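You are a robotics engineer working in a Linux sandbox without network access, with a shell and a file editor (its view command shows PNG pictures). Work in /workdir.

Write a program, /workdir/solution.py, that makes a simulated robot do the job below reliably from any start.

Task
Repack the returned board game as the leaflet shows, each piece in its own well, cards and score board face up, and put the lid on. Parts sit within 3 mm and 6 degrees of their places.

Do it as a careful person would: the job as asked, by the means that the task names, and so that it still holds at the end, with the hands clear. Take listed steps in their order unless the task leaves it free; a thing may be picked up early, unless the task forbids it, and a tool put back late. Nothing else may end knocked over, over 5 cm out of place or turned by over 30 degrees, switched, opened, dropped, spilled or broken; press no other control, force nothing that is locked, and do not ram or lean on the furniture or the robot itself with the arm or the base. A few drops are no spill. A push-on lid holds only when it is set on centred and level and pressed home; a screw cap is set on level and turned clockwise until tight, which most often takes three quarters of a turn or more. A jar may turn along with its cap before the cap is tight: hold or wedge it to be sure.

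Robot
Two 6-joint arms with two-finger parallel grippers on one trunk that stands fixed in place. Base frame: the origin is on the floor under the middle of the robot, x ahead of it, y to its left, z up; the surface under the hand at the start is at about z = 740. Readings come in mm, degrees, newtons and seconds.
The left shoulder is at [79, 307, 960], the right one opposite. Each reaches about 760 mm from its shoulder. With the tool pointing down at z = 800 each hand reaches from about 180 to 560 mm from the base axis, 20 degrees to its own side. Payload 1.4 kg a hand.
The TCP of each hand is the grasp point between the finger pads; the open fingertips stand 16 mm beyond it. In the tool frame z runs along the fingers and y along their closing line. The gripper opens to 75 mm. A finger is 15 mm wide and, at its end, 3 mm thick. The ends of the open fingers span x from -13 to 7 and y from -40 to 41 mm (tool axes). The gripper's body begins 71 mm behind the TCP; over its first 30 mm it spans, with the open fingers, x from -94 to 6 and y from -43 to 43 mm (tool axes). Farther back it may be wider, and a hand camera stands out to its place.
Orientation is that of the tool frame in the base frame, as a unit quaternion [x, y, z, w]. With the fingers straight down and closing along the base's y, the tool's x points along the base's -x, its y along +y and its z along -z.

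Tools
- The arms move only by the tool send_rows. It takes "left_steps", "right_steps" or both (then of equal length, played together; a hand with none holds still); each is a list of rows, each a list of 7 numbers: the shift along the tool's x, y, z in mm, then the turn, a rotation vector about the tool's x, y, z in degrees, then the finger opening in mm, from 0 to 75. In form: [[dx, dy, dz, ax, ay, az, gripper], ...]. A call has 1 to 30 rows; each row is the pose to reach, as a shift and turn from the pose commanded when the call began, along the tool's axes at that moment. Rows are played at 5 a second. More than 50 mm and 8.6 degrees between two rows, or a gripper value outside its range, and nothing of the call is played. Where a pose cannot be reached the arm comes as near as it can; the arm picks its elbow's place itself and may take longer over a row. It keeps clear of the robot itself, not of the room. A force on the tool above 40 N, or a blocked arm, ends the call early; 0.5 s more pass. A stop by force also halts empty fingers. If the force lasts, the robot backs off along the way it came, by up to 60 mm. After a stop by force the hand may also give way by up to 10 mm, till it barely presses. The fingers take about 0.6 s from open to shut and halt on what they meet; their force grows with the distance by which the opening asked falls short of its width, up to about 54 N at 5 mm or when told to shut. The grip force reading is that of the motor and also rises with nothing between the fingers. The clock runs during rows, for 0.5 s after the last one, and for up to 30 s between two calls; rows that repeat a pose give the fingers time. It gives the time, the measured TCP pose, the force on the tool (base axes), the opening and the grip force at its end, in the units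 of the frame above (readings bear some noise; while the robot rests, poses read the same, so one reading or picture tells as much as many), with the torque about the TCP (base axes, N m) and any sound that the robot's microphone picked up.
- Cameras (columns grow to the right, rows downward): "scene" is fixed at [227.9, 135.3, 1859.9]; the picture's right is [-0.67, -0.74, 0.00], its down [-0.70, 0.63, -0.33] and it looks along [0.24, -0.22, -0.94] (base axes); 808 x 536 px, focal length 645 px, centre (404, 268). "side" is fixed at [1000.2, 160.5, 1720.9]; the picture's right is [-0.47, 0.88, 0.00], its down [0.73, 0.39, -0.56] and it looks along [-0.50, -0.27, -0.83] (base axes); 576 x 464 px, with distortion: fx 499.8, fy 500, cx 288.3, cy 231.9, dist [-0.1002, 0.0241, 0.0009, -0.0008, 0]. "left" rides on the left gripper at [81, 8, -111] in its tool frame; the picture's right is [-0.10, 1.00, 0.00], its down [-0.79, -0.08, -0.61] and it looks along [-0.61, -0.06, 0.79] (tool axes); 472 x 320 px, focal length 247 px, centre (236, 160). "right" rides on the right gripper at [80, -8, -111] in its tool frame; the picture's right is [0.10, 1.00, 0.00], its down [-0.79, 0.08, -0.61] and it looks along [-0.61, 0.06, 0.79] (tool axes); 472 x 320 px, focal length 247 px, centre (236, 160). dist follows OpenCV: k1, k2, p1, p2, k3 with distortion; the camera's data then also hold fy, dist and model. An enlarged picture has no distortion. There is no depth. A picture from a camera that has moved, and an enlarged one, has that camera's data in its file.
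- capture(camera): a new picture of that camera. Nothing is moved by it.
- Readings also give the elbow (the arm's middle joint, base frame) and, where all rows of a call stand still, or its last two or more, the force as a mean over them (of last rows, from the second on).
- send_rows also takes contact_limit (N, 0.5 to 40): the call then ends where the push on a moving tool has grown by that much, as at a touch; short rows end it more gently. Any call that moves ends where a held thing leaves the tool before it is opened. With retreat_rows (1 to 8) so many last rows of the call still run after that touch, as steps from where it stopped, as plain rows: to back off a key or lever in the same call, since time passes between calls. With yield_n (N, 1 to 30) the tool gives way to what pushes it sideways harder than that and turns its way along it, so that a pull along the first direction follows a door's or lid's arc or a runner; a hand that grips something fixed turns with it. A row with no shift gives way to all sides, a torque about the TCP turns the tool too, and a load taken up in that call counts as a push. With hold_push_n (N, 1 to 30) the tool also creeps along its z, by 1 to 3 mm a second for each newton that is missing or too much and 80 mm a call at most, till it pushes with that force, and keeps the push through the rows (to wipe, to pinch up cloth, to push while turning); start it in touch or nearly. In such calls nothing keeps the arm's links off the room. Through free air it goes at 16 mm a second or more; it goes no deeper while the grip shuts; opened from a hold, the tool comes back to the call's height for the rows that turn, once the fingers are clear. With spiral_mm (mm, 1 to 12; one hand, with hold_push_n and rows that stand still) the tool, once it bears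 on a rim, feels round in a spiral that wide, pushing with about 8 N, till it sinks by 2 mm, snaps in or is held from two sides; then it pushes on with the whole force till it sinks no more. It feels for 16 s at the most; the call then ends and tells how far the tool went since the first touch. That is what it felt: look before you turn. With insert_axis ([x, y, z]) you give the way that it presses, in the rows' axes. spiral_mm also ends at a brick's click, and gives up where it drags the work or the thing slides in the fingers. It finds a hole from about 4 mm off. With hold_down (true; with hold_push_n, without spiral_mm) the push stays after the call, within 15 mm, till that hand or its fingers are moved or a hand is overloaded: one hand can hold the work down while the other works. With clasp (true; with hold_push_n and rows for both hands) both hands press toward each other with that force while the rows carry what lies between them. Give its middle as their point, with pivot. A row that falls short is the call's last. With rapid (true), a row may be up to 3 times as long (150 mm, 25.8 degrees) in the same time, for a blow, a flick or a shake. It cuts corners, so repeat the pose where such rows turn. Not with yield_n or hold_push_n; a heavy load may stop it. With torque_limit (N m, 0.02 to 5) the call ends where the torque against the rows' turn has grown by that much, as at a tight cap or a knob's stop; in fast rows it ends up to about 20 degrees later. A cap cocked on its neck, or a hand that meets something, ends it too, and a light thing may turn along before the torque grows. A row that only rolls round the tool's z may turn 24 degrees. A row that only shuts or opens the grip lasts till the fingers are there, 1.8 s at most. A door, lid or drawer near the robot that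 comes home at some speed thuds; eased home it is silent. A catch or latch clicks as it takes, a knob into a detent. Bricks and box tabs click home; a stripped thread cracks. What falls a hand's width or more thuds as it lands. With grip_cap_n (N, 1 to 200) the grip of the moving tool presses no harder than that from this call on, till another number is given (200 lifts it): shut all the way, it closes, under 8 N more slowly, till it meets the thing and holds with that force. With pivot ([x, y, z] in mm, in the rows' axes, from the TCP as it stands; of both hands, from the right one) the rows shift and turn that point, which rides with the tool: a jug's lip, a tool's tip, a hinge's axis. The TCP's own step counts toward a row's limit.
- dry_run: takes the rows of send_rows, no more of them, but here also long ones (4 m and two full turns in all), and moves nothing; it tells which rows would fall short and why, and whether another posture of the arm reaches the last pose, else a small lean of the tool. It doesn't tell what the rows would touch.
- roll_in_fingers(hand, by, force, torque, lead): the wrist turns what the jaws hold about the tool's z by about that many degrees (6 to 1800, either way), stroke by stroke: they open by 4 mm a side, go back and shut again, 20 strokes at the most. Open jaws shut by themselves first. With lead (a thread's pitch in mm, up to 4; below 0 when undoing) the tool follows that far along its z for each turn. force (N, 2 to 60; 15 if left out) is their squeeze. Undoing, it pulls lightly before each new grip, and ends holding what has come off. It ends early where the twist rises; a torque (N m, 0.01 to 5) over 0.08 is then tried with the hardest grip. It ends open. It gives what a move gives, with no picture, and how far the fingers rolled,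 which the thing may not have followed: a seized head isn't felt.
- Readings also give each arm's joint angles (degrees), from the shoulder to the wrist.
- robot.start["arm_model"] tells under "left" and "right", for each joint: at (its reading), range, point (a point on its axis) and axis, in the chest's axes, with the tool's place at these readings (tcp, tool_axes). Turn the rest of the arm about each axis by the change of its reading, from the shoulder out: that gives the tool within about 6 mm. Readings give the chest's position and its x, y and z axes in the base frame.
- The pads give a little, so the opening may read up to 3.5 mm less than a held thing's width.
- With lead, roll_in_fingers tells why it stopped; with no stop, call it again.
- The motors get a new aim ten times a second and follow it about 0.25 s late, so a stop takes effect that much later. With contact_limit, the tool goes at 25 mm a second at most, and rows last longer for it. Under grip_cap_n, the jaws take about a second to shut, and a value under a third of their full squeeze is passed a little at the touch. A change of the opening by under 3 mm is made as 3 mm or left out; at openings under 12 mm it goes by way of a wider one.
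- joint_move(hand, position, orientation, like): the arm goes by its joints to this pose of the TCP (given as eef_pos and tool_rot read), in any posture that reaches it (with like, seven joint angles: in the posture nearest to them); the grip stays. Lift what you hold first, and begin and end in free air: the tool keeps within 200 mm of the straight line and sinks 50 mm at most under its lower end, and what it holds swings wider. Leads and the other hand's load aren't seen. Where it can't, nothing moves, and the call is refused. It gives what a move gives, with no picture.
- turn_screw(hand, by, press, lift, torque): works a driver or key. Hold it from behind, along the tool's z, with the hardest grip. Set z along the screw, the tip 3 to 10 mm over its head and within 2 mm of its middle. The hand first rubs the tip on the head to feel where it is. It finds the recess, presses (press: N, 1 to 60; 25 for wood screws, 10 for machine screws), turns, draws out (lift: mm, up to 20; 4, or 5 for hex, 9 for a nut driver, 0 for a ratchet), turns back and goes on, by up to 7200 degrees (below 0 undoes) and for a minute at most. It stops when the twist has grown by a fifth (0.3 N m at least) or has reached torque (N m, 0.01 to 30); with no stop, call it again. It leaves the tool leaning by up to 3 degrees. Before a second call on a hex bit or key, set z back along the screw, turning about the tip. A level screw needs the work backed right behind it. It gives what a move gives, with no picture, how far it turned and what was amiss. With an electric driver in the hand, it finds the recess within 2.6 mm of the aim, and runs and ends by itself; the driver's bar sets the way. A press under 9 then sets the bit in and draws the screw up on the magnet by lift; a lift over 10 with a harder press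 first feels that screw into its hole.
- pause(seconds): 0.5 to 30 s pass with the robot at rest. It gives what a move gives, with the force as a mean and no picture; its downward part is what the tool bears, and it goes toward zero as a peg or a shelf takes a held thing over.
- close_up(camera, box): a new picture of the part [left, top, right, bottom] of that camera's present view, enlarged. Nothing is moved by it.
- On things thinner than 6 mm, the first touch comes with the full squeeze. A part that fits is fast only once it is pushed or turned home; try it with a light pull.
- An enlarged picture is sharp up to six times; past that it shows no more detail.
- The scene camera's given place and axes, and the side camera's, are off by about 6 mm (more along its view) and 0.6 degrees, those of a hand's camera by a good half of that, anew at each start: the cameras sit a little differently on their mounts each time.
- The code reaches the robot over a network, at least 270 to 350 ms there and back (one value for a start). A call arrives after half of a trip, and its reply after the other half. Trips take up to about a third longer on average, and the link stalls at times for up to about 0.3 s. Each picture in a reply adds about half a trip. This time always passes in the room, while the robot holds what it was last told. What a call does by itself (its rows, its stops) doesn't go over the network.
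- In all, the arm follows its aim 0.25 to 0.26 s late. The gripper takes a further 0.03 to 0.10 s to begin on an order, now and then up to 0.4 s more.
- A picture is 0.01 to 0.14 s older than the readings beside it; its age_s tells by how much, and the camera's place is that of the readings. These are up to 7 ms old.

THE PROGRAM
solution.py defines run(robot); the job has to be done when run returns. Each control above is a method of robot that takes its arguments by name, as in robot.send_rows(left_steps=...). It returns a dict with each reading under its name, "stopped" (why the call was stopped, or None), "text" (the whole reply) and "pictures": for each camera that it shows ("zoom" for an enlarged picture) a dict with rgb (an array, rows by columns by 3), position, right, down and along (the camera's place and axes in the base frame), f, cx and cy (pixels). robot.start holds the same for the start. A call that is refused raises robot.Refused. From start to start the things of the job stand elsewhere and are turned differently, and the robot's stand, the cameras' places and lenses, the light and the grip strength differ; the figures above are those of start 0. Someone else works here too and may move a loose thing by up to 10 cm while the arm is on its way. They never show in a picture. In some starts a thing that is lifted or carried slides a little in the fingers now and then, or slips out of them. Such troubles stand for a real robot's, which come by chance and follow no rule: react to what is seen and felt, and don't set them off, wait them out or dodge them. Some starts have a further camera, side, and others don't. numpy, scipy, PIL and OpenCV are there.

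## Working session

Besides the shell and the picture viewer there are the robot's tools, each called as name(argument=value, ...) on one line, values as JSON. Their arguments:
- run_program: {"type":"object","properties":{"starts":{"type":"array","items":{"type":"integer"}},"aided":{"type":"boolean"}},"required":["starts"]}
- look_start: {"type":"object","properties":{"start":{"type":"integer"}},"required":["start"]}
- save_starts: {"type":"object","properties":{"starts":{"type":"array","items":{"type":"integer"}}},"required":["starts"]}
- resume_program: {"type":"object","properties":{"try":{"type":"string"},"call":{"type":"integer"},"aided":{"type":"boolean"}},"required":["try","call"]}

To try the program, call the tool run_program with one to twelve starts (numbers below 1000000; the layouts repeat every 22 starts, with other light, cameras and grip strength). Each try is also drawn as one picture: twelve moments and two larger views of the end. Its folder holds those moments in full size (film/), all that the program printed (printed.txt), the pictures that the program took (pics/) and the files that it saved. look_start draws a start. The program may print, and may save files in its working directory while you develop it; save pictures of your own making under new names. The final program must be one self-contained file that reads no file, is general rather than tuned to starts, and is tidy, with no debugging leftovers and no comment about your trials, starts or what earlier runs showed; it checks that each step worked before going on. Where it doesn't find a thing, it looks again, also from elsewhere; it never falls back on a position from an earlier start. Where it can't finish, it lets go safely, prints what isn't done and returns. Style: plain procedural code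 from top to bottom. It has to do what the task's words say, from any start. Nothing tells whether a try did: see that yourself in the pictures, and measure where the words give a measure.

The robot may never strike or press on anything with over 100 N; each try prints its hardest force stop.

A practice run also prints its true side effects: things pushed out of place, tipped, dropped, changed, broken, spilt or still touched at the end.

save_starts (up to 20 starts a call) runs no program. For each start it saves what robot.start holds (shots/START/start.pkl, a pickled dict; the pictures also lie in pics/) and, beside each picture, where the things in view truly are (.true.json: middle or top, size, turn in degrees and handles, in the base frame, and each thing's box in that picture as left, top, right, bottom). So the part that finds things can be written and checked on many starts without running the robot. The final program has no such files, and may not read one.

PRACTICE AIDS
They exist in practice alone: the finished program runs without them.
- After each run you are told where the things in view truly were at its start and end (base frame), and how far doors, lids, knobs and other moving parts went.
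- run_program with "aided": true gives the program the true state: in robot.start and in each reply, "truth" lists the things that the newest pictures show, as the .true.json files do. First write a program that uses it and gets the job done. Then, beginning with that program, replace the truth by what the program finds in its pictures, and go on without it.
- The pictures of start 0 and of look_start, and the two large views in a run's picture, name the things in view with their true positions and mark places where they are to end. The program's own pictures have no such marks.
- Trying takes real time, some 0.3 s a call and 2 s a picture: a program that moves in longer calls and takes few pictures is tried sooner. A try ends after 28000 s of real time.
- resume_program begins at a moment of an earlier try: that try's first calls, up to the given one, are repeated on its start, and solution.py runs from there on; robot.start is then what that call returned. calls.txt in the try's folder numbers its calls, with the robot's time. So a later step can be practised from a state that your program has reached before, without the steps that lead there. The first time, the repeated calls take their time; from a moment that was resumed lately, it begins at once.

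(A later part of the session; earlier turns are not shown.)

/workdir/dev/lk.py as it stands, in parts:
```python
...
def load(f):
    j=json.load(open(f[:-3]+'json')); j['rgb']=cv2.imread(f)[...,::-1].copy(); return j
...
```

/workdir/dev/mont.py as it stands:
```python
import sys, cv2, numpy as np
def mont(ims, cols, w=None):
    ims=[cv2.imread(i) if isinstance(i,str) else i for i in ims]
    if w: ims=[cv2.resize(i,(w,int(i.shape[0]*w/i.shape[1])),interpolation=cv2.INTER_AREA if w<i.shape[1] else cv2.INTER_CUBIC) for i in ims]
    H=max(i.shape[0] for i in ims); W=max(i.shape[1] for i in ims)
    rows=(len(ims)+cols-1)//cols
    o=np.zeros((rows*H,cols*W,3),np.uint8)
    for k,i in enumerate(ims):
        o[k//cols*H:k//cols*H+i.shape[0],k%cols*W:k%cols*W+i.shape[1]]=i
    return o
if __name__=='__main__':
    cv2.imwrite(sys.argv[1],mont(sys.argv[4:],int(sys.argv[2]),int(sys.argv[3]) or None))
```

```bash
cd /workdir; sed -n 783,960p runs/080_start192/log.txt | cut -c1-200
```

```text
PACK score board 1.4 right 10.0 t=1035/611
  creep [ 0.37 -0.19  0.13] [-0.87  0.3  -0.86]
  again score board [0.77, 0.77] [1.0, 1.0, 1.0]
  fit 291 right score board f346 n353 share 1.00 step [ 0.88 -5.08  1.05] [-0.17 -0.2  -0.49] chi 1.2 
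  creep [ 0.13 -0.05 -0.07] [-0.86  0.29 -0.86]
  fit 292 right score board f325 n344 share 0.99 step [0.44 0.42 0.32] [ 0.   -0.12 -0.  ] chi 0.7 
  creep [-0.1   0.   -0.15] [-0.87  0.3  -0.86]
  fit 293 right score board f305 n344 share 1.00 step [ 0.15  0.02 -0.05] [-0.01 -0.08  0.  ] chi 0.4 
  grip error [ 0.53  0.88 -0.7  -0.67 -0.75  1.16]
  width 49.7 50
  fit 294 right score board f247 n314 share 1.00 step [ 0.19  1.73 -0.16] [-0.25 -0.85 -1.12] chi 2.2 
  slide? 0.99 1.0 311 313 [ 1.73  0.19 -0.13 -0.64 -0.27  1.21] 2.1
  fit 295 right score board f247 n313 share 0.99 step [ 0.25  0.69 -0.28] [-0.07 -1.17 -1.1 ] chi 2.2 
  creep [ 0.28 -0.33  0.25] [-0.85  0.29 -0.87]
  fit 296 right score board f247 n315 share 0.98 step [ 0.08 -1.39  0.27] [ 0.08 -0.55 -0.04] chi 0.9 
  slide? 0.98 0.98 308 309 [ 1.33 -0.07 -0.48  0.54 -0.09 -0.05] 1.2
  fit 297 right score board f247 n313 share 0.98 step [ 0.08 -0.52  0.11] [-0.07 -0.44 -0.03] chi 1.0 
  fit 298 right box f329 n160 share 0.98 step [-0.28  0.67  0.34] [0.11 0.   0.  ] chi 0.9 
  creep [ 0.21 -0.06 -0.15] [-0.84  0.29 -0.87]
  fit 299 right box f316 n158 share 0.99 step [0.12 0.44 0.11] [ 0.07 -0.03 -0.01] chi 0.5 
  creep [-0.13  0.11 -0.07] [-0.85  0.29 -0.87]
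  fit 300 right score board f247 n315 share 0.99 step [-0.   -0.41  0.  ] [ 0.17 -0.06  0.  ] chi 0.6 
  fit 301 right box f247 n159 share 0.91 step [ 0.34 -0.1   0.19] [-0.   -0.04 -0.03] chi 0.7 
  fit 302 scene box f4246 n345 share 0.20 step [-1.07 -0.76  1.82] [-0.16  0.01  0.36] chi 2.4 REJECT
  stripes 10
  fit 303 scene score board f4246 n157 share 0.01 step [ 1.1  -0.88 -0.32] [-0.03  0.02  0.06] chi 0.7 REJECT
  look [ 0.1  -0.5   0.25] [10.37 -0.92  1.85] [-2.9 -0.6  0.5]
  creep [0.05 0.22 0.06] [-0.85  0.3  -0.87]
  fit 304 right score board f247 n321 share 0.95 step [0.05 0.03 0.16] [ 0.1  -0.22  0.02] chi 0.6 
  fit 305 right box f247 n154 share 0.95 step [-0.36  1.07  0.23] [ 0.11 -0.    0.19] chi 1.3 
  fit 306 scene box f4243 n336 share 0.20 step [-1.02 -0.9   1.7 ] [-0.16  0.02  0.38] chi 2.4 REJECT
  stripes 11
  fit 307 scene score board f4243 n142 share 0.00 step [ 1.35 -1.16 -0.36] [-0.06  0.03  0.1 ] chi 0.8 REJECT
  look [ 0.25 -0.56 -0.03] [12.34  0.26  2.62] [-5.  -6.2  0.3]
  creep [-0.07 -0.04  0.25] [-0.85  0.3  -0.86]
  fit 308 right score board f247 n334 share 0.96 step [ 0.01 -0.07 -0.04] [ 0.2  -0.06  0.01] chi 0.3 
  fit 309 right box f247 n164 share 0.69 step [-0.1   0.7   0.71] [ 0.12 -0.03  0.2 ] chi 1.5 
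  fit 310 scene box f4243 n326 share 0.11 step [ 0.49  0.81 -1.79] [ 0.05 -0.22 -0.18] chi 1.8 REJECT
  stripes 14
  fit 311 scene score board f4243 n141 share 0.04 step [-2.45  1.31  0.96] [ 0.13 -0.02 -0.14] chi 1.5 REJECT
  look [-0.75 -1.18 -0.1 ] [18.04 -2.24  1.45] [ 5.9  7.  -2. ]
  creep [-0.07  0.17  0.23] [-0.86  0.3  -0.86]
  fit 312 right score board f247 n347 share 0.00 step [ 0.38  0.12 -2.48] [ 3.45 -0.09  0.51] chi 5.0 REJECT
  fit 313 right score board f247 n346 share 0.96 step [ 0.4  -0.19 -2.71] [ 4.03 -0.56  0.49] chi 1.5 
  fit 314 right box f247 n161 share 0.68 step [0.2  0.22 0.01] [ 0.13 -0.03  0.35] chi 1.3 
  fit 315 scene box f4248 n327 share 0.09 step [-1.12  0.54  0.44] [-0.07 -0.04  0.21] chi 1.3 REJECT
  stripes 14
  fit 316 scene score board f4248 n102 share 0.04 step [ 1.56 -1.66 -0.31] [0.12 0.02 0.05] chi 1.0 REJECT
  look [-0.59  1.99 -0.1 ] [17.39 -0.02 -8.  ] [-5.4 -8.7  1.8]
  play right t=1096 err [  0.57 -12.33   6.07] F [-4.2, -10.9, 8.5] 
  creep [-0.26 -0.44  0.24] [-0.86  0.29 -0.85]
  fit 317 right box f311 n171 share 0.00 step [-0.19 -3.64 -1.17] [-0.33  0.02  0.21] chi 3.9 REJECT
  fit 318 right box f311 n175 share 0.82 step [ 1.16 -4.91  0.5 ] [ 0.05 -0.11  0.14] chi 1.5 
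  fit 319 right box f368 n168 share 0.79 step [-0.03 -0.09  0.01] [ 0.05 -0.05 -0.02] chi 0.6 
  fit 320 right score board f368 n371 share 0.95 step [-0.15  0.33  2.42] [ 2.59 -0.48 -0.1 ] chi 4.0 
SEAT score board False 0.95 [-0.36 -0.15  2.21]  t=1103/659
TROUBLE the score board has not settled in its well t=1103/659
search scene score board [820.  84. 746.] -> score board [('score board', [0.28])]
  creep [-0.21  0.02  0.12] [-0.86  0.28 -0.86]
  fit 321 right box f247 n337 share 0.38 step [ 1.01 -0.48  0.42] [-0.09 -0.14  0.03] chi 1.1 REJECT
  fit 322 right box f247 n337 share 0.42 step [ 0.93 -0.43  0.19] [-0.13 -0.11  0.06] chi 0.7 REJECT
  again box [0.5, 0.52] [0.69, 0.69, 0.43]
  fit 323 right box f247 n313 share 0.69 step [ 1.29 30.54 -0.37] [-0.29  0.16  0.11] chi 1.7 
  fit 324 right box f305 n329 share 0.75 step [ 0.25 -0.42  0.89] [ 0.12  0.03 -0.23] chi 3.1 
  fit 325 right score board f305 n333 share 0.88 step [-0.01 -0.48  2.01] [ 0.62 -0.19 -0.24] chi 2.5 
SEAT score board True 0.88 [ 0.49 -0.02  1.78]  t=1124/668
left off [ 1.31 -0.11  0.29 -2.96  2.8   3.24] base [ 0.08  0.72  1.55 -0.23 -0.97 -0.33] mount [  81.48    9.87 -112.58] given [  80.34    7.92 -110.78] [-0.84 -0.32  0.19]
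right off [-1.16  0.04  0.35 -1.34 -1.57  1.29] base [-2.04 -0.65  1.33 -0.18 -0.9  -0.29] mount [  79.22  -10.08 -108.68] given [  80.22   -8.06 -110.9 ] [-0.86  0.28 -0.86]
    box (array([322.07,  27.47, 738.7 ]), np.float64(-90.7), np.float64(1.0)) 
    lid (array([ 572.74, -351.99,  756.01]), np.float64(-101.7), np.float64(1.0)) 
    orange card pack (array([354.82,  91.95, 762.01]), np.float64(89.5), np.float64(1.0)) packed
    purple card pack (array([354.1 ,  13.96, 762.02]), np.float64(89.5), np.float64(1.0)) packed
    tub (array([353.53, -50.04, 758.03]), np.float64(-30.5), np.float64(1.0)) packed
    timer (array([304.68, -33.59, 759.09]), np.float64(89.5), np.float64(-0.0)) packed
    first die (array([271.82, -17.29, 760.63]), np.float64(89.5), np.float64(1.0)) packed
    second die (array([271.49, -53.29, 760.63]), np.float64(-90.5), np.float64(1.0)) packed
    green pawn (array([280.02, 113.64, 759.64]), np.float64(59.5), np.float64(1.0)) packed
    red pawn (array([279.74,  82.64, 759.65]), np.float64(89.5), np.float64(1.0)) packed
    blue pawn (array([279.45,  51.64, 759.65]), np.float64(-90.5), np.float64(1.0)) packed
    yellow pawn (array([279.17,  20.64, 759.66]), np.float64(-150.5), np.float64(1.0)) packed
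    score board (array([353.92,  26.63, 778.58]), np.float64(-90.9), np.float64(1.0)) packed
leaflet (array([ 868.54, -116.03,  890.  ]), np.float64(-5.0), array([150.  , 237.34, 150.  ]))
== state 675
  fit 326 scene box f3994 n401 share 0.15 step [-0.87 -2.24  0.87] [-0.09 -0.03  0.28] chi 2.2 REJECT
  fit 327 scene box f3994 n396 share 0.13 step [-0.93 -5.11 -1.23] [ 0.02 -0.34  1.37] chi 2.0 REJECT
  again box [0.26, 0.16] [0.02, 0.14]
  fit 328 scene box f3994 n395 share 0.14 step [-0.88 -5.02 -1.16] [ 0.01 -0.39  1.37] chi 1.9 REJECT
TROUBLE the box is not where it was t=1136/673
search scene box [784.  72. 740.] -> box [('box', [0.34])]
search scene box [ 400. -120.  740.] -> box [('box', [0.16])]
search scene box [298. 186. 740.] -> box [('box', [0.12])]
  creep [-0.22  0.15  0.07] [-0.84 -0.32  0.19]
search left box [766. -30. 740.] -> box [('box', [0.27])]
search left box [ 844. -378.  740.] -> box [('box', [0.21])]
  creep [-0.02  0.15 -0.27] [-0.84 -0.32  0.19]
search left box [382. 618. 740.] -> box [('box', [0.28])]
search left box [184. 234. 740.] -> box [('box', [0.26])]
  creep [-0.09 -0.27 -0.25] [-0.86  0.28 -0.87]
search right box [ 784. -246.  740.] -> box [('box', [0.35])]
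search right box [808.  48. 740.] -> box [('box', [0.33])]
search right box [760. -96. 740.] -> box [('box', [0.26])]
  creep [-0.43 -0.18 -0.29] [-0.88  0.28 -0.85]
search right box [322.   6. 740.] -> box [('box', [0.36])]
  creep [ 0.06 -0.21 -0.2 ] [-0.84 -0.32  0.19]
search left box [748.  36. 740.] -> box [('box', [0.26])]
search left box [316.  30. 740.] -> box [('box', [0.38])]
search left box [ 328. -600.  740.] -> box [('box', [0.05])]
search left box [ 292. -228.  740.] -> box [('box', [0.02])]
  creep [ 0.07 -0.11 -0.1 ] [-0.87  0.28 -0.86]
search right box [826.  66. 740.] -> box [('box', [0.3])]
search right box [ 754. -204.  740.] -> box [('box', [0.2])]
search right box [718. -42. 740.] -> box [('box', [0.2])]
search right box [322.  36. 740.] -> box [('box', [0.28])]
  creep [0.17 0.05 0.04] [-0.84 -0.32  0.19]
search left box [754.  78. 740.] -> box [('box', [0.25])]
left off [ 1.31 -0.11  0.29 -2.96  2.8   3.24] base [ 0.08  0.72  1.55 -0.23 -0.97 -0.33] mount [  81.48    9.87 -112.58] given [  80.34    7.92 -110.78] [-0.84 -0.32  0.19]
right off [-1.16  0.04  0.35 -1.34 -1.57  1.29] base [-2.04 -0.65  1.33 -0.18 -0.9  -0.29] mount [  79.22  -10.08 -108.68] given [  80.23   -8.07 -110.88] [-0.87  0.28 -0.86]
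    box False 
    lid (array([ 572.74, -351.99,  756.01]), np.float64(-101.7), np.float64(1.0)) 
    orange card pack (array([354.75,  91.1 , 761.77]), np.float64(89.3), np.float64(1.0)) packed
    purple card pack (array([353.83,  13.1 , 761.8 ]), np.float64(89.3), np.float64(1.0)) packed
    tub (array([353.1 , -50.89, 757.83]), np.float64(-30.7), np.float64(1.0)) packed
    timer (array([304.28, -34.32, 758.97]), np.float64(89.3), np.float64(-0.0)) packed
    first die (array([271.47, -17.93, 760.56]), np.float64(89.3), np.float64(1.0)) packed
    second die (array([271.04, -53.93, 760.57]), np.float64(-90.7), np.float64(1.0)) packed
    green pawn (array([280.01, 112.98, 759.52]), np.float64(59.3), np.float64(1.0)) packed
    red pawn (array([279.64,  81.98, 759.54]), np.float64(89.3), np.float64(1.0)) packed
    blue pawn (array([279.28,  50.98, 759.55]), np.float64(-90.7), np.float64(1.0)) packed
    yellow pawn (array([278.92,  19.98, 759.56]), np.float64(-150.7), np.float64(1.0)) packed
    score board (array([353.95,  27.11, 776.8 ]), np.float64(-90.7), np.float64(1.0)) packed
leaflet (array([ 868.54, -116.03,  890.  ]), np.float64(-5.0), array([150.  , 237.34, 150.  ]))
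== state 723
TROUBLE not found: box t=1206/704
search scene box [784.  72. 740.] -> box [('box', [0.34])]
search scene box [ 382. -108.  740.] -> box [('box', [0.15])]
search scene box [298. 192. 740.] -> box [('box', [0.12])]
  creep [-0.03  0.03  0.04] [-0.84 -0.32  0.19]
search left box [766. -36. 740.] -> box [('box', [0.27])]
search left box [ 850. -360.  740.] -> box [('box', [0.24])]
  creep [-0.09  0.11 -0.1 ] [-0.84 -0.32  0.19]
search left box [382. 618. 740.] -> box [('box', [0.28])]
search left box [184. 234. 740.] -> box [('box', [0.26])]
  creep [-0.07  0.18  0.24] [-0.87  0.28 -0.85]
search right box [ 784. -246.  740.] -> box [('box', [0.35])]
search right box [790.  30. 740.] -> box [('box', [0.32])]
search right box [ 724. -108.  740.] -> box [('box', [0.22])]
  creep [-0.3   0.13 -0.03] [-0.88  0.29 -0.85]
search right box [322.   6. 740.] -> box [('box', [0.36])]
  creep [-0.13  0.07 -0.04] [-0.84 -0.32  0.19]
search left box [748.  36. 740.] -> box [('box', [0.26])]
search left box [ 328. -600.  740.] -> box [('box', [0.06])]
search left box [316.  30. 740.] -> box [('box', [0.38])]
search left box [ 292. -216.  740.] -> box [('box', [0.03])]
  creep [-0.   -0.24  0.01] [-0.88  0.29 -0.85]
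search right box [832.  66. 740.] -> box [('box', [0.3])]
search right box [ 754. -204.  740.] -> box [('box', [0.2])]
search right box [724. -42. 740.] -> box [('box', [0.2])]
search right box [322.  36. 740.] -> box [('box', [0.28])]
  creep [-0.16  0.05 -0.01] [-0.85 -0.32  0.19]
search left box [754.  78. 740.] -> box [('box', [0.25])]
left off [ 1.31 -0.11  0.29 -2.96  2.8   3.24] base [ 0.08  0.72  1.55 -0.23 -0.97 -0.33] mount [  81.48    9.87 -112.58] given [  80.34    7.92 -110.78] [-0.85 -0.32  0.19]
right off [-1.16  0.04  0.35 -1.34 -1.57  1.29] base [-2.04 -0.65  1.33 -0.18 -0.9  -0.29] mount [  79.22  -10.08 -108.68] given [  80.24   -8.07 -110.88] [-0.88  0.29 -0.85]
    box False 
    lid (array([ 572.74, -351.99,  756.01]), np.float64(-101.7), np.float64(1.0)) 
    orange card pack (array([354.75,  91.1 , 761.77]), np.float64(89.3), np.float64(1.0)) packed
    purple card pack (array([353.83,  13.1 , 761.8 ]), np.float64(89.3), np.float64(1.0)) packed
    tub (array([353.1 , -50.89, 757.83]), np.float64(-30.7), np.float64(1.0)) packed
    timer (array([304.28, -34.32, 758.97]), np.float64(89.3), np.float64(-0.0)) packed
    first die (array([271.47, -17.93, 760.56]), np.float64(89.3), np.float64(1.0)) packed
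    second die (array([271.04, -53.93, 760.57]), np.float64(-90.7), np.float64(1.0)) packed
    green pawn (array([280.01, 112.98, 759.52]), np.float64(59.3), np.float64(1.0)) packed
    red pawn (array([279.64,  81.98, 759.54]), np.float64(89.3), np.float64(1.0)) packed
    blue pawn (array([279.28,  50.98, 759.55]), np.float64(-90.7), np.float64(1.0)) packed
    yellow pawn (array([278.92,  19.98, 759.56]), np.float64(-150.7), np.float64(1.0)) packed
    score board (array([353.95,  27.11, 776.8 ]), np.float64(-90.7), np.float64(1.0)) packed
leaflet (array([ 868.54, -116.03,  890.  ]), np.float64(-5.0), array([150.  , 237.34, 150.  ]))
== state 768
TROUBLE not found: box t=1280/733
```

```bash
cd /workdir; cat src/p9_box.py src/pz_run.py
```

```text
# ---------------------------------------------------------------- pulling the box within reach

WORK_PLACES = [(x, y) for x in (310, 340) for y in (0, 40, -40, 80, -80)]


def work_yaw(w):
    """The box is to stand across the robot's front, that way round which is nearer to how the lid lies."""
    if w.work_yaw is None:
        w.work_yaw = np.copysign(90 * DEG, yaw_of(pose_of(w, w.lid)))
    return w.work_yaw


def box_is_placed(w):
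    pose, slack = pose_of(w, w.box), 25 if any(piece.packed for piece in w.pieces) else 10
    return (abs(pose[0, 3] - 325) < 15 + slack and abs(pose[1, 3]) < 80 + slack
            and abs(wrapped(yaw_of(pose) - work_yaw(w))) < 0.6 * slack * DEG)


def box_ways(w):
    """Ways of the box to a work place, each with its cost and the pieces that stand in it."""
    start = pose_of(w, w.box)
    spin = wrapped(work_yaw(w) - yaw_of(start))
    fixed = solids_of(w, [w.lid]) + [w.leaflet]
    options = []
    for spin in [spin] + [spin - np.copysign(2 * np.pi, spin)] * int(abs(spin) > 110 * DEG):
        for x, y in WORK_PLACES:
            for timing in TIMINGS:
                way = ground_way(start, np.array([x, y]), spin, timing)
                blockers = [piece for piece in w.pieces
                            if not piece.packed and is_hit(w.box, way, solids_of(w, [piece]), 13)]
                cost = 3 * len(blockers) + 20 * is_hit(w.box, way, fixed, 8) + abs(spin) / 2
                options.append((cost + (x - 310) / 30 + (y / 60) ** 2 + 0.1 * TIMINGS.index(timing), way, blockers))
    return possible(options)


def place_box(w):
    """Takes the box one step towards a place that both hands reach well."""
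    for _, way, blockers in box_ways(w)[:25]:
        dbg("BOX", round(_, 1), way[-1][:2, 3], [b.name for b in blockers])  #DBG
        if blockers:
            swept = [(raised(pose, 20), w.box.size / 2 + 8) for pose in way[::-5]]
            for piece in blockers:
                if set_aside(w, piece, ways_in(w, piece, way[-1]), swept):
                    return
            return make_room(w, blockers[0], swept)
        if drag(w, w.box, [way], ([grip for grip, _ in w.box.grips], 20, 0)):
            return
    make_room(w, w.box)


# ---------------------------------------------------------------- the lid

SQUEEZE, HOOK_DEPTH, COCK_X, COCK_Y = 15.0, 13.0, 17.0, 19.0
BEND = np.array([0.3, 0.1, 0.1, 0.4, 1.2, 0.6]) * DEG
LID_HALF_HEIGHT, LID_GYRATION = LID_SIZE[2] / 2, 125.0
LID_TIMINGS = TIMINGS[:2] + [((0.4, 1), (0, 0.6), (0, 1))]


def clasp_tip(hand):
    """The outer edge of the inner fingertip, with which a wide open hand bears on the lid's side."""
    return np.array([1, -40.4 * HANDS[hand], 16])


def clasp_grip(w, hand, tilt, gap):
    """The tool's pose in the lid's frame, with its fingertip a gap away from the lid's side."""
    side = HANDS[hand]
    return (turn(Z, 90 * DEG - work_yaw(w)) @ shift(side * (LID_SIZE[0] / 2 + gap), 0, 8) @ turn(Y, 10 * DEG * side)
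            @ turn(Z, -90 * DEG) @ turn(Y, -tilt * DEG) @ DOWN @ shift(*-clasp_tip(hand)))


def clasp_plan(w, lid):
    """The cost of lifting the lid from a pose onto the box between both hands, and each hand's tilt."""
    seat = pose_of(w, w.box) @ w.lid.seat
    poses = np.array([lid, raised(lid, 90), raised(seat, 70), seat])
    total, tilts, solids = 0, {}, solids_of(w, [w.box]) + [w.leaflet]
    for hand in HANDS:
        options = []
        for tilt in (12, 0, 22):
            tools = np.concatenate([poses @ clasp_grip(w, hand, tilt, gap) for gap in (18, -SQUEEZE)])
            cost = strain(w, hand, tools).max() + 0.02 * abs(tilt - 12)
            if np.isfinite(cost) and clearance(tools[:2], hand_points(75), solids).min() > 8:
                options.append((cost, tilt))
        cost, tilts[hand] = min(options, default=(np.inf, 0))
        total += cost
    return total, tilts


def shove_lid(w, spin):
    """Turns the lid by shoving a side near its end with the shut fingers, and tells whether it could."""
    start, options = pose_of(w, w.lid), []
    fingers = np.array([pose @ shift(z=-6)
                        for pose, _ in grips(0, [(yaw, 0) for yaw in range(0, 360, 20)], (0, 20, 35, 50))])
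    for quarter, most in product(range(4), (40 * DEG, 22 * DEG)):
        side, (depth, length) = turn(Z, quarter * 90 * DEG), np.roll(LID_SIZE[:2] / 2, quarter)
        lever, angle = -np.sign(spin) * (length - 16), np.clip(spin, -most, most)
        pivot = start @ side @ shift(y=-LID_GYRATION ** 2 / lever)
        way = pivot @ turn(Z, np.linspace(0, angle + np.copysign(2 * DEG, spin), 50)) @ inv(pivot) @ start
        tools = side @ shift(-depth - 10, lever) @ fingers
        tools = tools[clearance(tools, hand_points(0), [(np.eye(4), LID_SIZE / 2)]) > 3]
        x, y = way[-1][:2, 3]
        if 330 < x < max(660, start[0, 3]) and abs(y) < 520 and not is_hit(w.lid, way, obstacles(w, [w.lid])[1:], 25):
            options.append((np.hypot(x - 500, y / 2) / 100 + 6 * abs(spin - angle), way, tools))
    return any(drag(w, w.lid, [way], (tools, 0, 0)) for _, way, tools in possible(options))


def bring_lid(w):
    """Takes the lid one step towards a place where both hands can lift it, even if it ends a little askew.

    If it has to turn much and there is no room for that, it is first pulled into the open.
    """
    start = pose_of(w, w.lid)
    spin = wrapped(work_yaw(w) - yaw_of(start))
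    if abs(spin) < 12 * DEG:
        places = [(sum(min(clasp_plan(w, on_table(x + 10, y, work_yaw(w) + askew * DEG) @ w.lid.rests[0])[0], 5)
                       for askew in (-7, 7)), (x, y)) for x, y in product(range(340, 581, 30), range(-260, 261, 40))]
    elif shove_lid(w, spin):
        return
    else:
        places = [(np.hypot(x - 490, abs(y) - 350) / 100, (x, y))
                  for x, y in product(range(430, 581, 30), range(-420, 421, 70))]
    places = possible((cost + norm(place - start[:2, 3]) / 500, np.array(place)) for cost, place in places
                      if cost < 10 and norm(place - start[:2, 3]) > 50)
    ways = (ground_way(start, place, spin * (abs(spin) < 12 * DEG), timing)
            for _, place in places for timing in LID_TIMINGS)
    ways = list(islice((way for way in ways if not is_hit(w.lid, way, obstacles(w, [w.lid])[1:], 16)), 12))
    if not (drag(w, w.lid, ways, (top_grips(w.lid), 75, PUSH)) or drag_nearer(w, w.lid)):
        raise Trouble("no hand can pull the lid within reach")


def pair_pose(w):
    """A frame between the two fingertips that clasp the lid."""
    left, right = (tool_pose(w, hand) @ shift(*clasp_tip(hand)) for hand in HANDS)
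    across = (left - right)[:3, 3]
    ahead = np.cross(across, (left + right)[:3, 2])
    axes = np.stack([across, ahead, np.cross(across, ahead)], 1)
    pose = shift(*(left + right)[:3, 3] / 2)
    pose[:3, :3] = axes / norm(axes, axis=0)
    return pose


def move_lid(w, goals, pace):
    """Carries the clasped lid through poses."""
    start, held = pose_of(w, w.lid), inv(pair_pose(w)) @ pose_of(w, w.lid)
    way = [start]
    for goal in goals:
        way += between(way[-1], goal, pace, pace / 2)
    lead(w, {hand: [pose @ inv(start) @ tool_pose(w, hand) for pose in way[1:]] for hand in HANDS}, 2, True)
    suppose(w, w.lid, pair_pose(w) @ held, spread(1 + 0.02 * pace * len(way), 0.5 + 0.04 * len(way)))
    for hand in HANDS:
        at = w.index[hand + " bend"]
        w.cov[at, at] += np.diag((BEND / 3) ** 2)


def see_lid(w):
    """Looks with all cameras at the box and the clasped lid, which may have swung between the fingertips.

    One picture alone may mislead, so they are weighed in that order in which they agree best.
    """
    views = [take_view(w, hand) for hand in HANDS] + [view_of(w, "scene", w.lid, 15)]
    swings = pose_of(w, w.lid) @ shift(z=8) @ turn(X, np.array([0, -5, 5, -11, 11]) * DEG) @ shift(z=-8)
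    loosen(w, w.lid, spread(0, (0, 2, 0)))
    cov, values, results = w.cov, w.value, []
    for k, pose in enumerate(swings):
        for first in range(3):
            w.cov, w.value = cov.copy(), dict(values, lid=pose)
            order = views[first:] + views[:first]
            shares = np.array([fit(w, view, w.lid, reach=5, need=0.3, surprise=7) for view in order])
            results.append((0.1 * bool(k) - shares.sum(), shares, w.cov, w.value))
        if cheapest(*results)[0] < -2.1:
            break
    _, shares, w.cov, w.value = cheapest(*results)
    dbg("  orders", [(round(float(r[0]), 2)) for r in results], shares)  #DBG
    if np.sum(shares >= 0.3) < 2:
        raise Trouble("the lid is not where it should be")
    for view in views:
        fit(w, view, w.box, reach=3, need=0.6, surprise=5)
    off = as_step(inv(pose_of(w, w.box) @ w.lid.seat) @ pose_of(w, w.lid)) / spread(1, 1)  #DBG
    dbg("LID", off, [w.arms[h].force.tolist() for h in HANDS], *[w.value[h + " bend"] / DEG for h in HANDS])  #DBG


def clasp_lid(w, tilts):
    for hand in HANDS:
        w.arms[hand].opening = 75.0
        rise(w, hand)
        travel(w, hand, raised(pose_of(w, w.lid) @ clasp_grip(w, hand, tilts[hand], 18), 75))
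        locate(w, hand, w.lid)
    for hand in HANDS:
        tip = shift(*clasp_tip(hand))
        for gap, height in ((14, 12), (6, 0)):
            goal = raised(pose_of(w, w.lid) @ clasp_grip(w, hand, tilts[hand], gap), height)
            close_in(w, hand, tip, goal @ tip, 1.5, 1, pace=8)
            if height:
                see(w, hand, w.lid)
    lead(w, {hand: [pose_of(w, w.lid) @ clasp_grip(w, hand, tilts[hand], gap) for gap in np.linspace(5, -SQUEEZE, 10)]
             for hand in HANDS}, 2)
    w.clasped = True
    for hand in HANDS:
        forget(w, hand + " bend", BEND)
    loosen(w, w.lid, flat_spread(3, 1))
    see_lid(w)


def unclasp_lid(w):
    """Moves the hands apart and up."""
    outward = pair_pose(w)[:3, 0]
    w.clasped = False
    for hand in HANDS:
        forget(w, hand + " bend")
        w.value[hand + " bend"][:] = 0
    for move in (lambda side: shift(*outward * side * 14), lambda side: shift(z=70)):
        lead(w, {hand: between(tool_pose(w, hand), move(side) @ tool_pose(w, hand), 4, 2)
                 for hand, side in HANDS.items()})


def cocked(w, aside, depth, rises):
    """The lid's pose with its near left corner lowest: aside from the box's corner along x and y,
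    a depth below the rim, and with the next corners along x and y higher by the rises."""
    corner = np.sign(pose_of(w, w.box)[:2, :2].T @ (-1, 1))
    inside, outside = corner * (LID_SIZE[:2] / 2 - WALL), corner * (np.array([BOX_X, BOX_Y]) + aside)
    tilt = turn(Y, rises[0] / 2 / inside[0]) @ turn(X, -rises[1] / 2 / inside[1])
    return pose_of(w, w.box) @ shift(*outside, BOX_TOP - depth) @ tilt @ shift(*-inside, LID_HALF_HEIGHT)


def hook_lid_on(w, gap):
    """Hooks one corner of the lid over the box. Then draws it against the left wall and lowers its right end,
    and draws it against the near wall and lowers its far side."""
    for depth, pace in ((-20, 8), (-6, 2), (3, 2), (HOOK_DEPTH, 2)):
        see_lid(w)
        move_lid(w, [cocked(w, gap, depth, (COCK_X, COCK_Y))], pace)
    for steps in ([((-2, gap), (COCK_X, COCK_Y)), ((-3.5, gap), (0, COCK_Y))],
                  [((1, -2), (0, COCK_Y)), ((1, -4), (0, 0))]):
        see_lid(w)
        loosen(w, w.box, flat_spread(4, 1))
        move_lid(w, [cocked(w, aside, HOOK_DEPTH, rises) for aside, rises in steps], 1)
    for _ in range(3):
        see_lid(w)
        height, lean = lid_height(w)
        if height < 5 or height + 100 * lean > LID_SIZE[2] - WALL - 2:
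            break
        lid = pose_of(w, w.lid)
        move_lid(w, [on_table(*lid[:2, 3], yaw_of(lid)) @ raised(w.lid.seat, max(height - 12, 1))], 2)
    if height >= 15:
        raise Trouble("the lid does not go over the box")


def lid_height(w):
    """How high the lid is above its seat, and how far it leans."""
    lid = pose_of(w, w.lid)
    return lid[2, 3] - TABLE - w.lid.seat[2, 3], np.arccos(min(lid[2, 2], 1))


def lift_lid_on(w, tilts):
    """Lifts the lid between both hands and sets it on the box; if it does not go on, it is laid down again."""
    for hand in HANDS:
        park(w, hand)
    see(w, "scene", w.box, 20)
    clasp_lid(w, tilts)
    lying = pose_of(w, w.lid)
    lifted = raised(lying, TABLE + CARRY_HEIGHT + 10 + LID_HALF_HEIGHT - lying[2, 3])
    try:
        for _ in range(2):
            move_lid(w, [lifted], 6)
        hook_lid_on(w, 3 + w.lid.tries / 3)
    except Trouble:
        move_lid(w, [raised(pose_of(w, w.lid), lifted[2, 3] - pose_of(w, w.lid)[2, 3]), lifted, raised(lying, 12)], 6)
        move_lid(w, [raised(lying, -2)], 2)
        raise
    unclasp_lid(w)
    suppose(w, w.lid, pose_of(w, w.lid), spread((1, 1, 5), 1.5))


def press_lid(w):
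    """Presses the lid home with two fingertips, and looks whether it is."""
    lid = pose_of(w, w.lid)
    ways = approach(lid @ np.array(top_grips(w.lid)), REACH_IN)
    _, k, hand = min((*best_way(w, hand, ways, 75, [(obstacles(w, w.things), 3, 18)]), hand) for hand in HANDS)
    grip = top_grips(w.lid)[k]
    take_over(w, hand)
    travel(w, hand, approach(lid @ grip, REACH_IN)[-1])
    see(w, hand, w.lid)
    lid = pose_of(w, w.lid)
    home = on_table(*lid[:2, 3], yaw_of(lid)) @ w.lid.seat
    close_in(w, hand, np.eye(4), raised(lid @ grip, 2), 2, 2, pace=8)
    tool = tool_pose(w, hand)
    lead(w, {hand: between(tool, raised(home @ grip, -10), 2, 2)}, 4)
    dbg("PRESS", w.arms[hand].force, (tool - tool_pose(w, hand))[:3, 3])  #DBG
    slide(w, hand, approach(tool, REACH_IN)[-1], 8)
    suppose(w, w.lid, home, spread((2, 2, 4), 1.5))
    see(w, hand, w.lid)
    park(w, hand)
    see(w, "scene", w.lid, 20)
    height, lean = lid_height(w)
    dbg("HOME", height, lean / DEG)  #DBG
    w.lid.packed = abs(height) < 2.5 and lean < 1.2 * DEG


def check_board(w):
    """Looks from above, with the hands out of the way, whether the score board lies within its fence."""
    board = w.pieces[-1]
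    for hand in HANDS:
        park(w, hand)
    see(w, "scene", w.box, 20)
    seat = pose_of(w, board)
    suppose(w, board, seat, spread((1.5, 1.5, 3), 1))
    seen = fit_lengthwise(w, view_of(w, "scene", board, 20), board)
    if not seen or norm((pose_of(w, board) - seat)[:2, 3]) > 2.8:
        # At first a hand takes a closer look; if the doubt comes back, the board is set in anew.
        board.packed, board.found = False, seen and board.failures > 0
        raise Trouble("the score board does not lie within its fence")
    dbg("BOARD", (pose_of(w, board) - seat)[:3, 3])  #DBG


def close_box(w):
    """Takes the lid one step towards its place on the box."""
    if is_in_box(w, pose_of(w, w.lid)) and lid_height(w)[0] < 15:
        return press_lid(w)
    if not is_in_box(w, pose_of(w, w.lid)):
        check_board(w)
    cost, tilts = clasp_plan(w, pose_of(w, w.lid))
    dbg("CLASP", round(cost, 1), tilts, pose_of(w, w.lid)[:3, 3], yaw_of(pose_of(w, w.lid)) / DEG)  #DBG
    if cost > 1 + w.lid.tries / 2:
        return bring_lid(w)
    lift_lid_on(w, tilts)
    press_lid(w)


# ---------------------------------------------------------------- the job

def free_hands(w):
    """Opens the hands, unless they still hold a piece."""
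    if w.clasped:
        unclasp_lid(w)
        w.lid.found = False
    for hand, arm in w.arms.items():
        if abs(arm.width - arm.opening) > 3:
            set_fingers(w, hand, arm.opening, 2)
        piece = held_by(w, hand)
        if piece and arm.width < piece.width / 2:
            suppose(w, piece, pose_of(w, piece), spread(5, 5))
            piece.found = False
        if arm.opening == 0 and not held_by(w, hand):
            set_fingers(w, hand, arm.width + 10, 2)


def next_thing(w):
    """The thing whose turn it is."""
    if w.box.found and not box_is_placed(w):
        return w.box
    return next(thing for thing in w.pieces + [w.lid] if not thing.packed)


def next_step(w):
    """Does the first thing that is still to do."""
    for piece in w.pieces:
        if piece.holder:
            return lay_down(w, piece)
    missing = [thing.name for thing in w.things if not thing.found]
    if missing:
        raise Trouble("not found: " + ", ".join(missing))
    thing = next_thing(w)
    thing.tries += 1
    if thing is w.box:
        return place_box(w)
    if thing is w.lid:
        return close_box(w)
    if thing is w.pieces[-1] and not is_in_box(w, pose_of(w, thing)):
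        inspect(w, w.pieces[:-1])
    pack(w, thing)


def finish(w):
    """Puts down what is still held and takes the hands away."""
    for hand in HANDS:
        for _ in range(3):
            with suppress(Trouble):
                free_hands(w)
                if held_by(w, hand):
                    lay_down(w, held_by(w, hand))
                park(w, hand)
                break


def run(robot):
    robot = _Count(robot)  #DBG
    w = new_world(robot)
    look_round = True
    look_round = dbg_load(w)  #DBG
    while not w.lid.packed and all(thing.failures < 7 and thing.tries < 14 for thing in w.things):
        try:
            if look_round:
                free_hands(w)
                survey(w)
                dbg_state(w)  #DBG
            look_round = False
            dbg_save(w)  #DBG
            next_step(w)
        except Trouble as trouble:
            print("Trouble: %s." % trouble)
            dbg("TROUBLE", trouble)  #DBG
            next_thing(w).failures += 1
            next_thing(w).failures += 2 * ("not found" in str(trouble))  #DBG
            look_round = True
    finish(w)
    left = [thing.name for thing in w.pieces + [w.lid] if not thing.packed]
    print("Not done: %s." % ", ".join(left) if left else "The game is packed and its lid is on.")
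```

View /workdir/runs/080_start192/film.png

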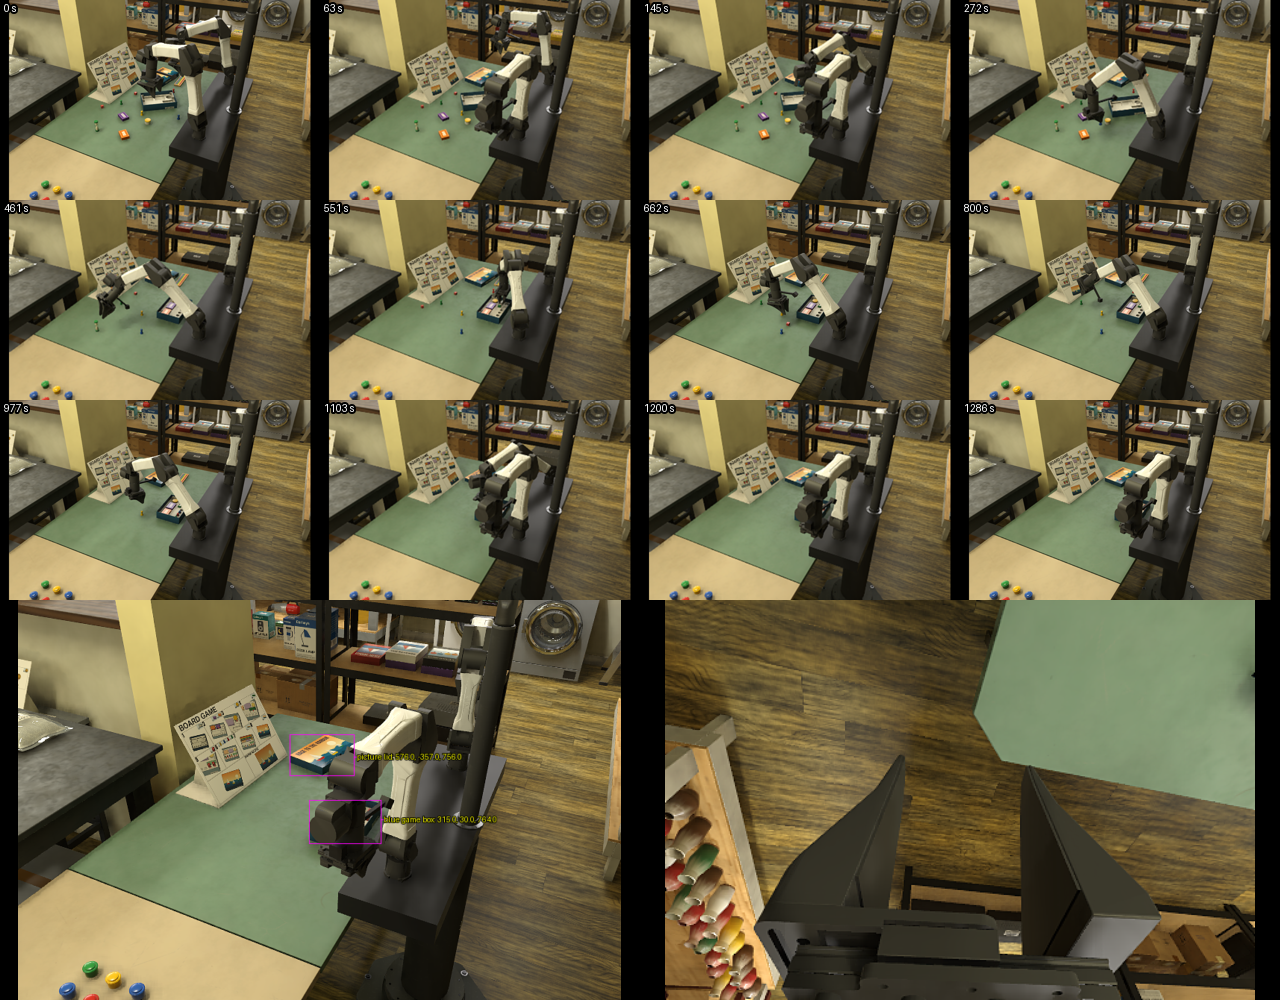

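```bash
cd /workdir; cat dev/m.sh; sh dev/m.sh 80_192 3 600 297 301 302 309 318 321 323 324 326; grep -n "scene box" runs/080_start192/log.txt | cut -c1-160 | head -40
```

```text
# usage: m.sh run_start cols width n n n
r=${1%%_*}; s=${1#*_}; d=$(ls -d /workdir/runs/$(printf %03d $r)_start$s); c=$2; t=$3; shift 3
python /workdir/dev/mont.py /workdir/v/a.png $c $t $(for n in "$@"; do printf "$d/dbg/%04d.jpg " $n; done)
5:search scene box [772.  90. 740.] -> box [('box', [0.33])]
12:search scene box [280. 168. 740.] -> box [('box', [0.15])]
13:search scene box [460.  12. 740.] -> box [('box', [0.34])]
18:search scene box [184. 354. 740.] -> box [('box', [0.12])]
141:  fit 43 scene box f4416 n533 share 0.47 step [-8.16  5.95 -1.41] [0.18 0.22 0.34] chi 1.3 REJECT
168:  fit 46 scene box f4414 n536 share 0.03 step [ 0.92 -1.39 -1.08] [ 0.23 -0.31 -0.43] chi 0.9 REJECT
170:search scene box [766.  84. 740.] -> box [('box', [0.33])]
171:search scene box [376.  48. 740.] -> box [('box', [0.27])]
172:search scene box [ 382. -192.  740.] -> box [('box', [0.13])]
173:search scene box [202. 186. 740.] -> box [('box', [0.11])]
224:  fit 58 scene box f3243 n634 share 0.09 step [-2.1   2.96 -0.05] [ 0.31 -0.66  3.24] chi 1.4 REJECT
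226:search scene box [766.  84. 740.] -> box [('box', [0.33])]
227:search scene box [ 364. -108.  740.] -> box [('box', [0.13])]
228:search scene box [760. -66. 740.] -> box [('box', [0.19])]
229:search scene box [ 760. -222.  740.] -> box [('box', [0.19])]
806:  fit 302 scene box f4246 n345 share 0.20 step [-1.07 -0.76  1.82] [-0.16  0.01  0.36] chi 2.4 REJECT
813:  fit 306 scene box f4243 n336 share 0.20 step [-1.02 -0.9   1.7 ] [-0.16  0.02  0.38] chi 2.4 REJECT
820:  fit 310 scene box f4243 n326 share 0.11 step [ 0.49  0.81 -1.79] [ 0.05 -0.22 -0.18] chi 1.8 REJECT
828:  fit 315 scene box f4248 n327 share 0.09 step [-1.12  0.54  0.44] [-0.07 -0.04  0.21] chi 1.3 REJECT
866:  fit 326 scene box f3994 n401 share 0.15 step [-0.87 -2.24  0.87] [-0.09 -0.03  0.28] chi 2.2 REJECT
867:  fit 327 scene box f3994 n396 share 0.13 step [-0.93 -5.11 -1.23] [ 0.02 -0.34  1.37] chi 2.0 REJECT
869:  fit 328 scene box f3994 n395 share 0.14 step [-0.88 -5.02 -1.16] [ 0.01 -0.39  1.37] chi 1.9 REJECT
871:search scene box [784.  72. 740.] -> box [('box', [0.34])]
872:search scene box [ 400. -120.  740.] -> box [('box', [0.16])]
873:search scene box [298. 186. 740.] -> box [('box', [0.12])]
916:search scene box [784.  72. 740.] -> box [('box', [0.34])]
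917:search scene box [ 382. -108.  740.] -> box [('box', [0.15])]
918:search scene box [298. 192. 740.] -> box [('box', [0.12])]
```

View /workdir/v/a.png

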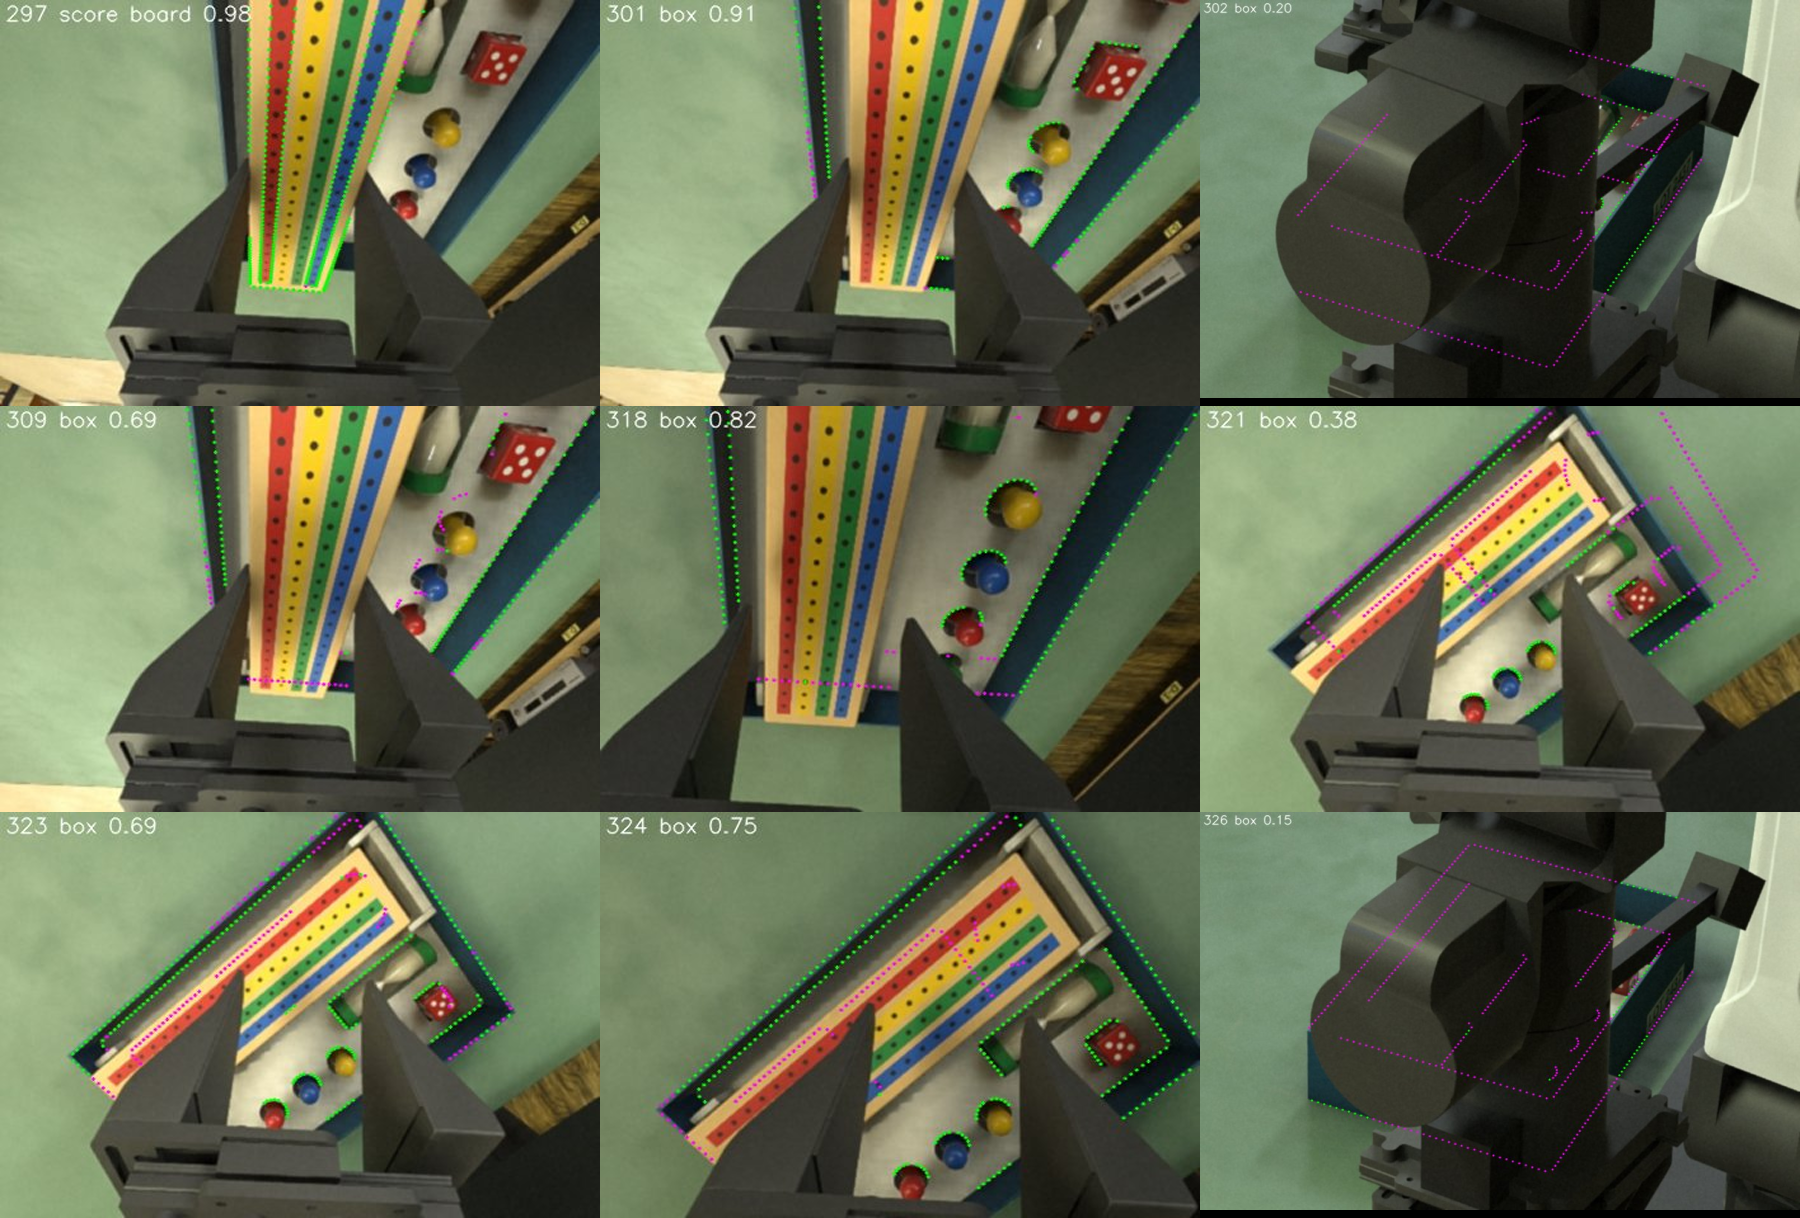

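```bash
cd /workdir; ls runs/080_start192/pics | head -5; python - <<'E'
import json,glob,os,numpy as np,re
rows={}
for d in glob.glob('runs/*_start*')+glob.glob('shots/*'):
    fs=sorted(glob.glob(d+'/pics/*scene.json'))
    if not fs: continue
    j=json.load(open(fs[0]))
    s=int(re.findall(r'(\d+)$',d)[0])
    rows[s]=j
print(rows[192])
for s in sorted(rows):
    j=rows[s]
    p=np.round(j.get('position'))
    if p[2]<1650 or abs(p[1])>450: print(s,p,np.round(j['along'],2),round(j['f']))
P=np.array([rows[s]['position'] for s in rows]); print(len(P),P.min(0),P.max(0))
E
```

```text
000_left.json
000_left.png
000_right.json
000_right.png
000_scene.json
{'position': [-228.3, 1339.3, 1750.6], 'right': [-0.8985, -0.439, 0.0], 'down': [-0.2383, 0.4877, -0.8399], 'along': [0.3687, -0.7546, -0.5427], 'f': 736.3, 'cx': 404.0, 'cy': 268.0, 'age_s': 0.103}
38 [1104.  309. 1572.] [-0.65 -0.22 -0.73] 628
135 [ 150.  536. 2091.] [ 0.18 -0.34 -0.92] 736
155 [ 840.  513. 1772.] [-0.3  -0.41 -0.86] 655
165 [1032.  438. 1544.] [-0.53 -0.39 -0.75] 647
187 [ 631.  669. 1601.] [-0.18 -0.53 -0.83] 689
192 [-228. 1339. 1751.] [ 0.37 -0.75 -0.54] 736
1001 [ 155. -777. 1440.] [ 0.38  0.73 -0.56] 704
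164 [-228.3 -776.9 1440. ] [1103.9 1339.3 2269. ]
```

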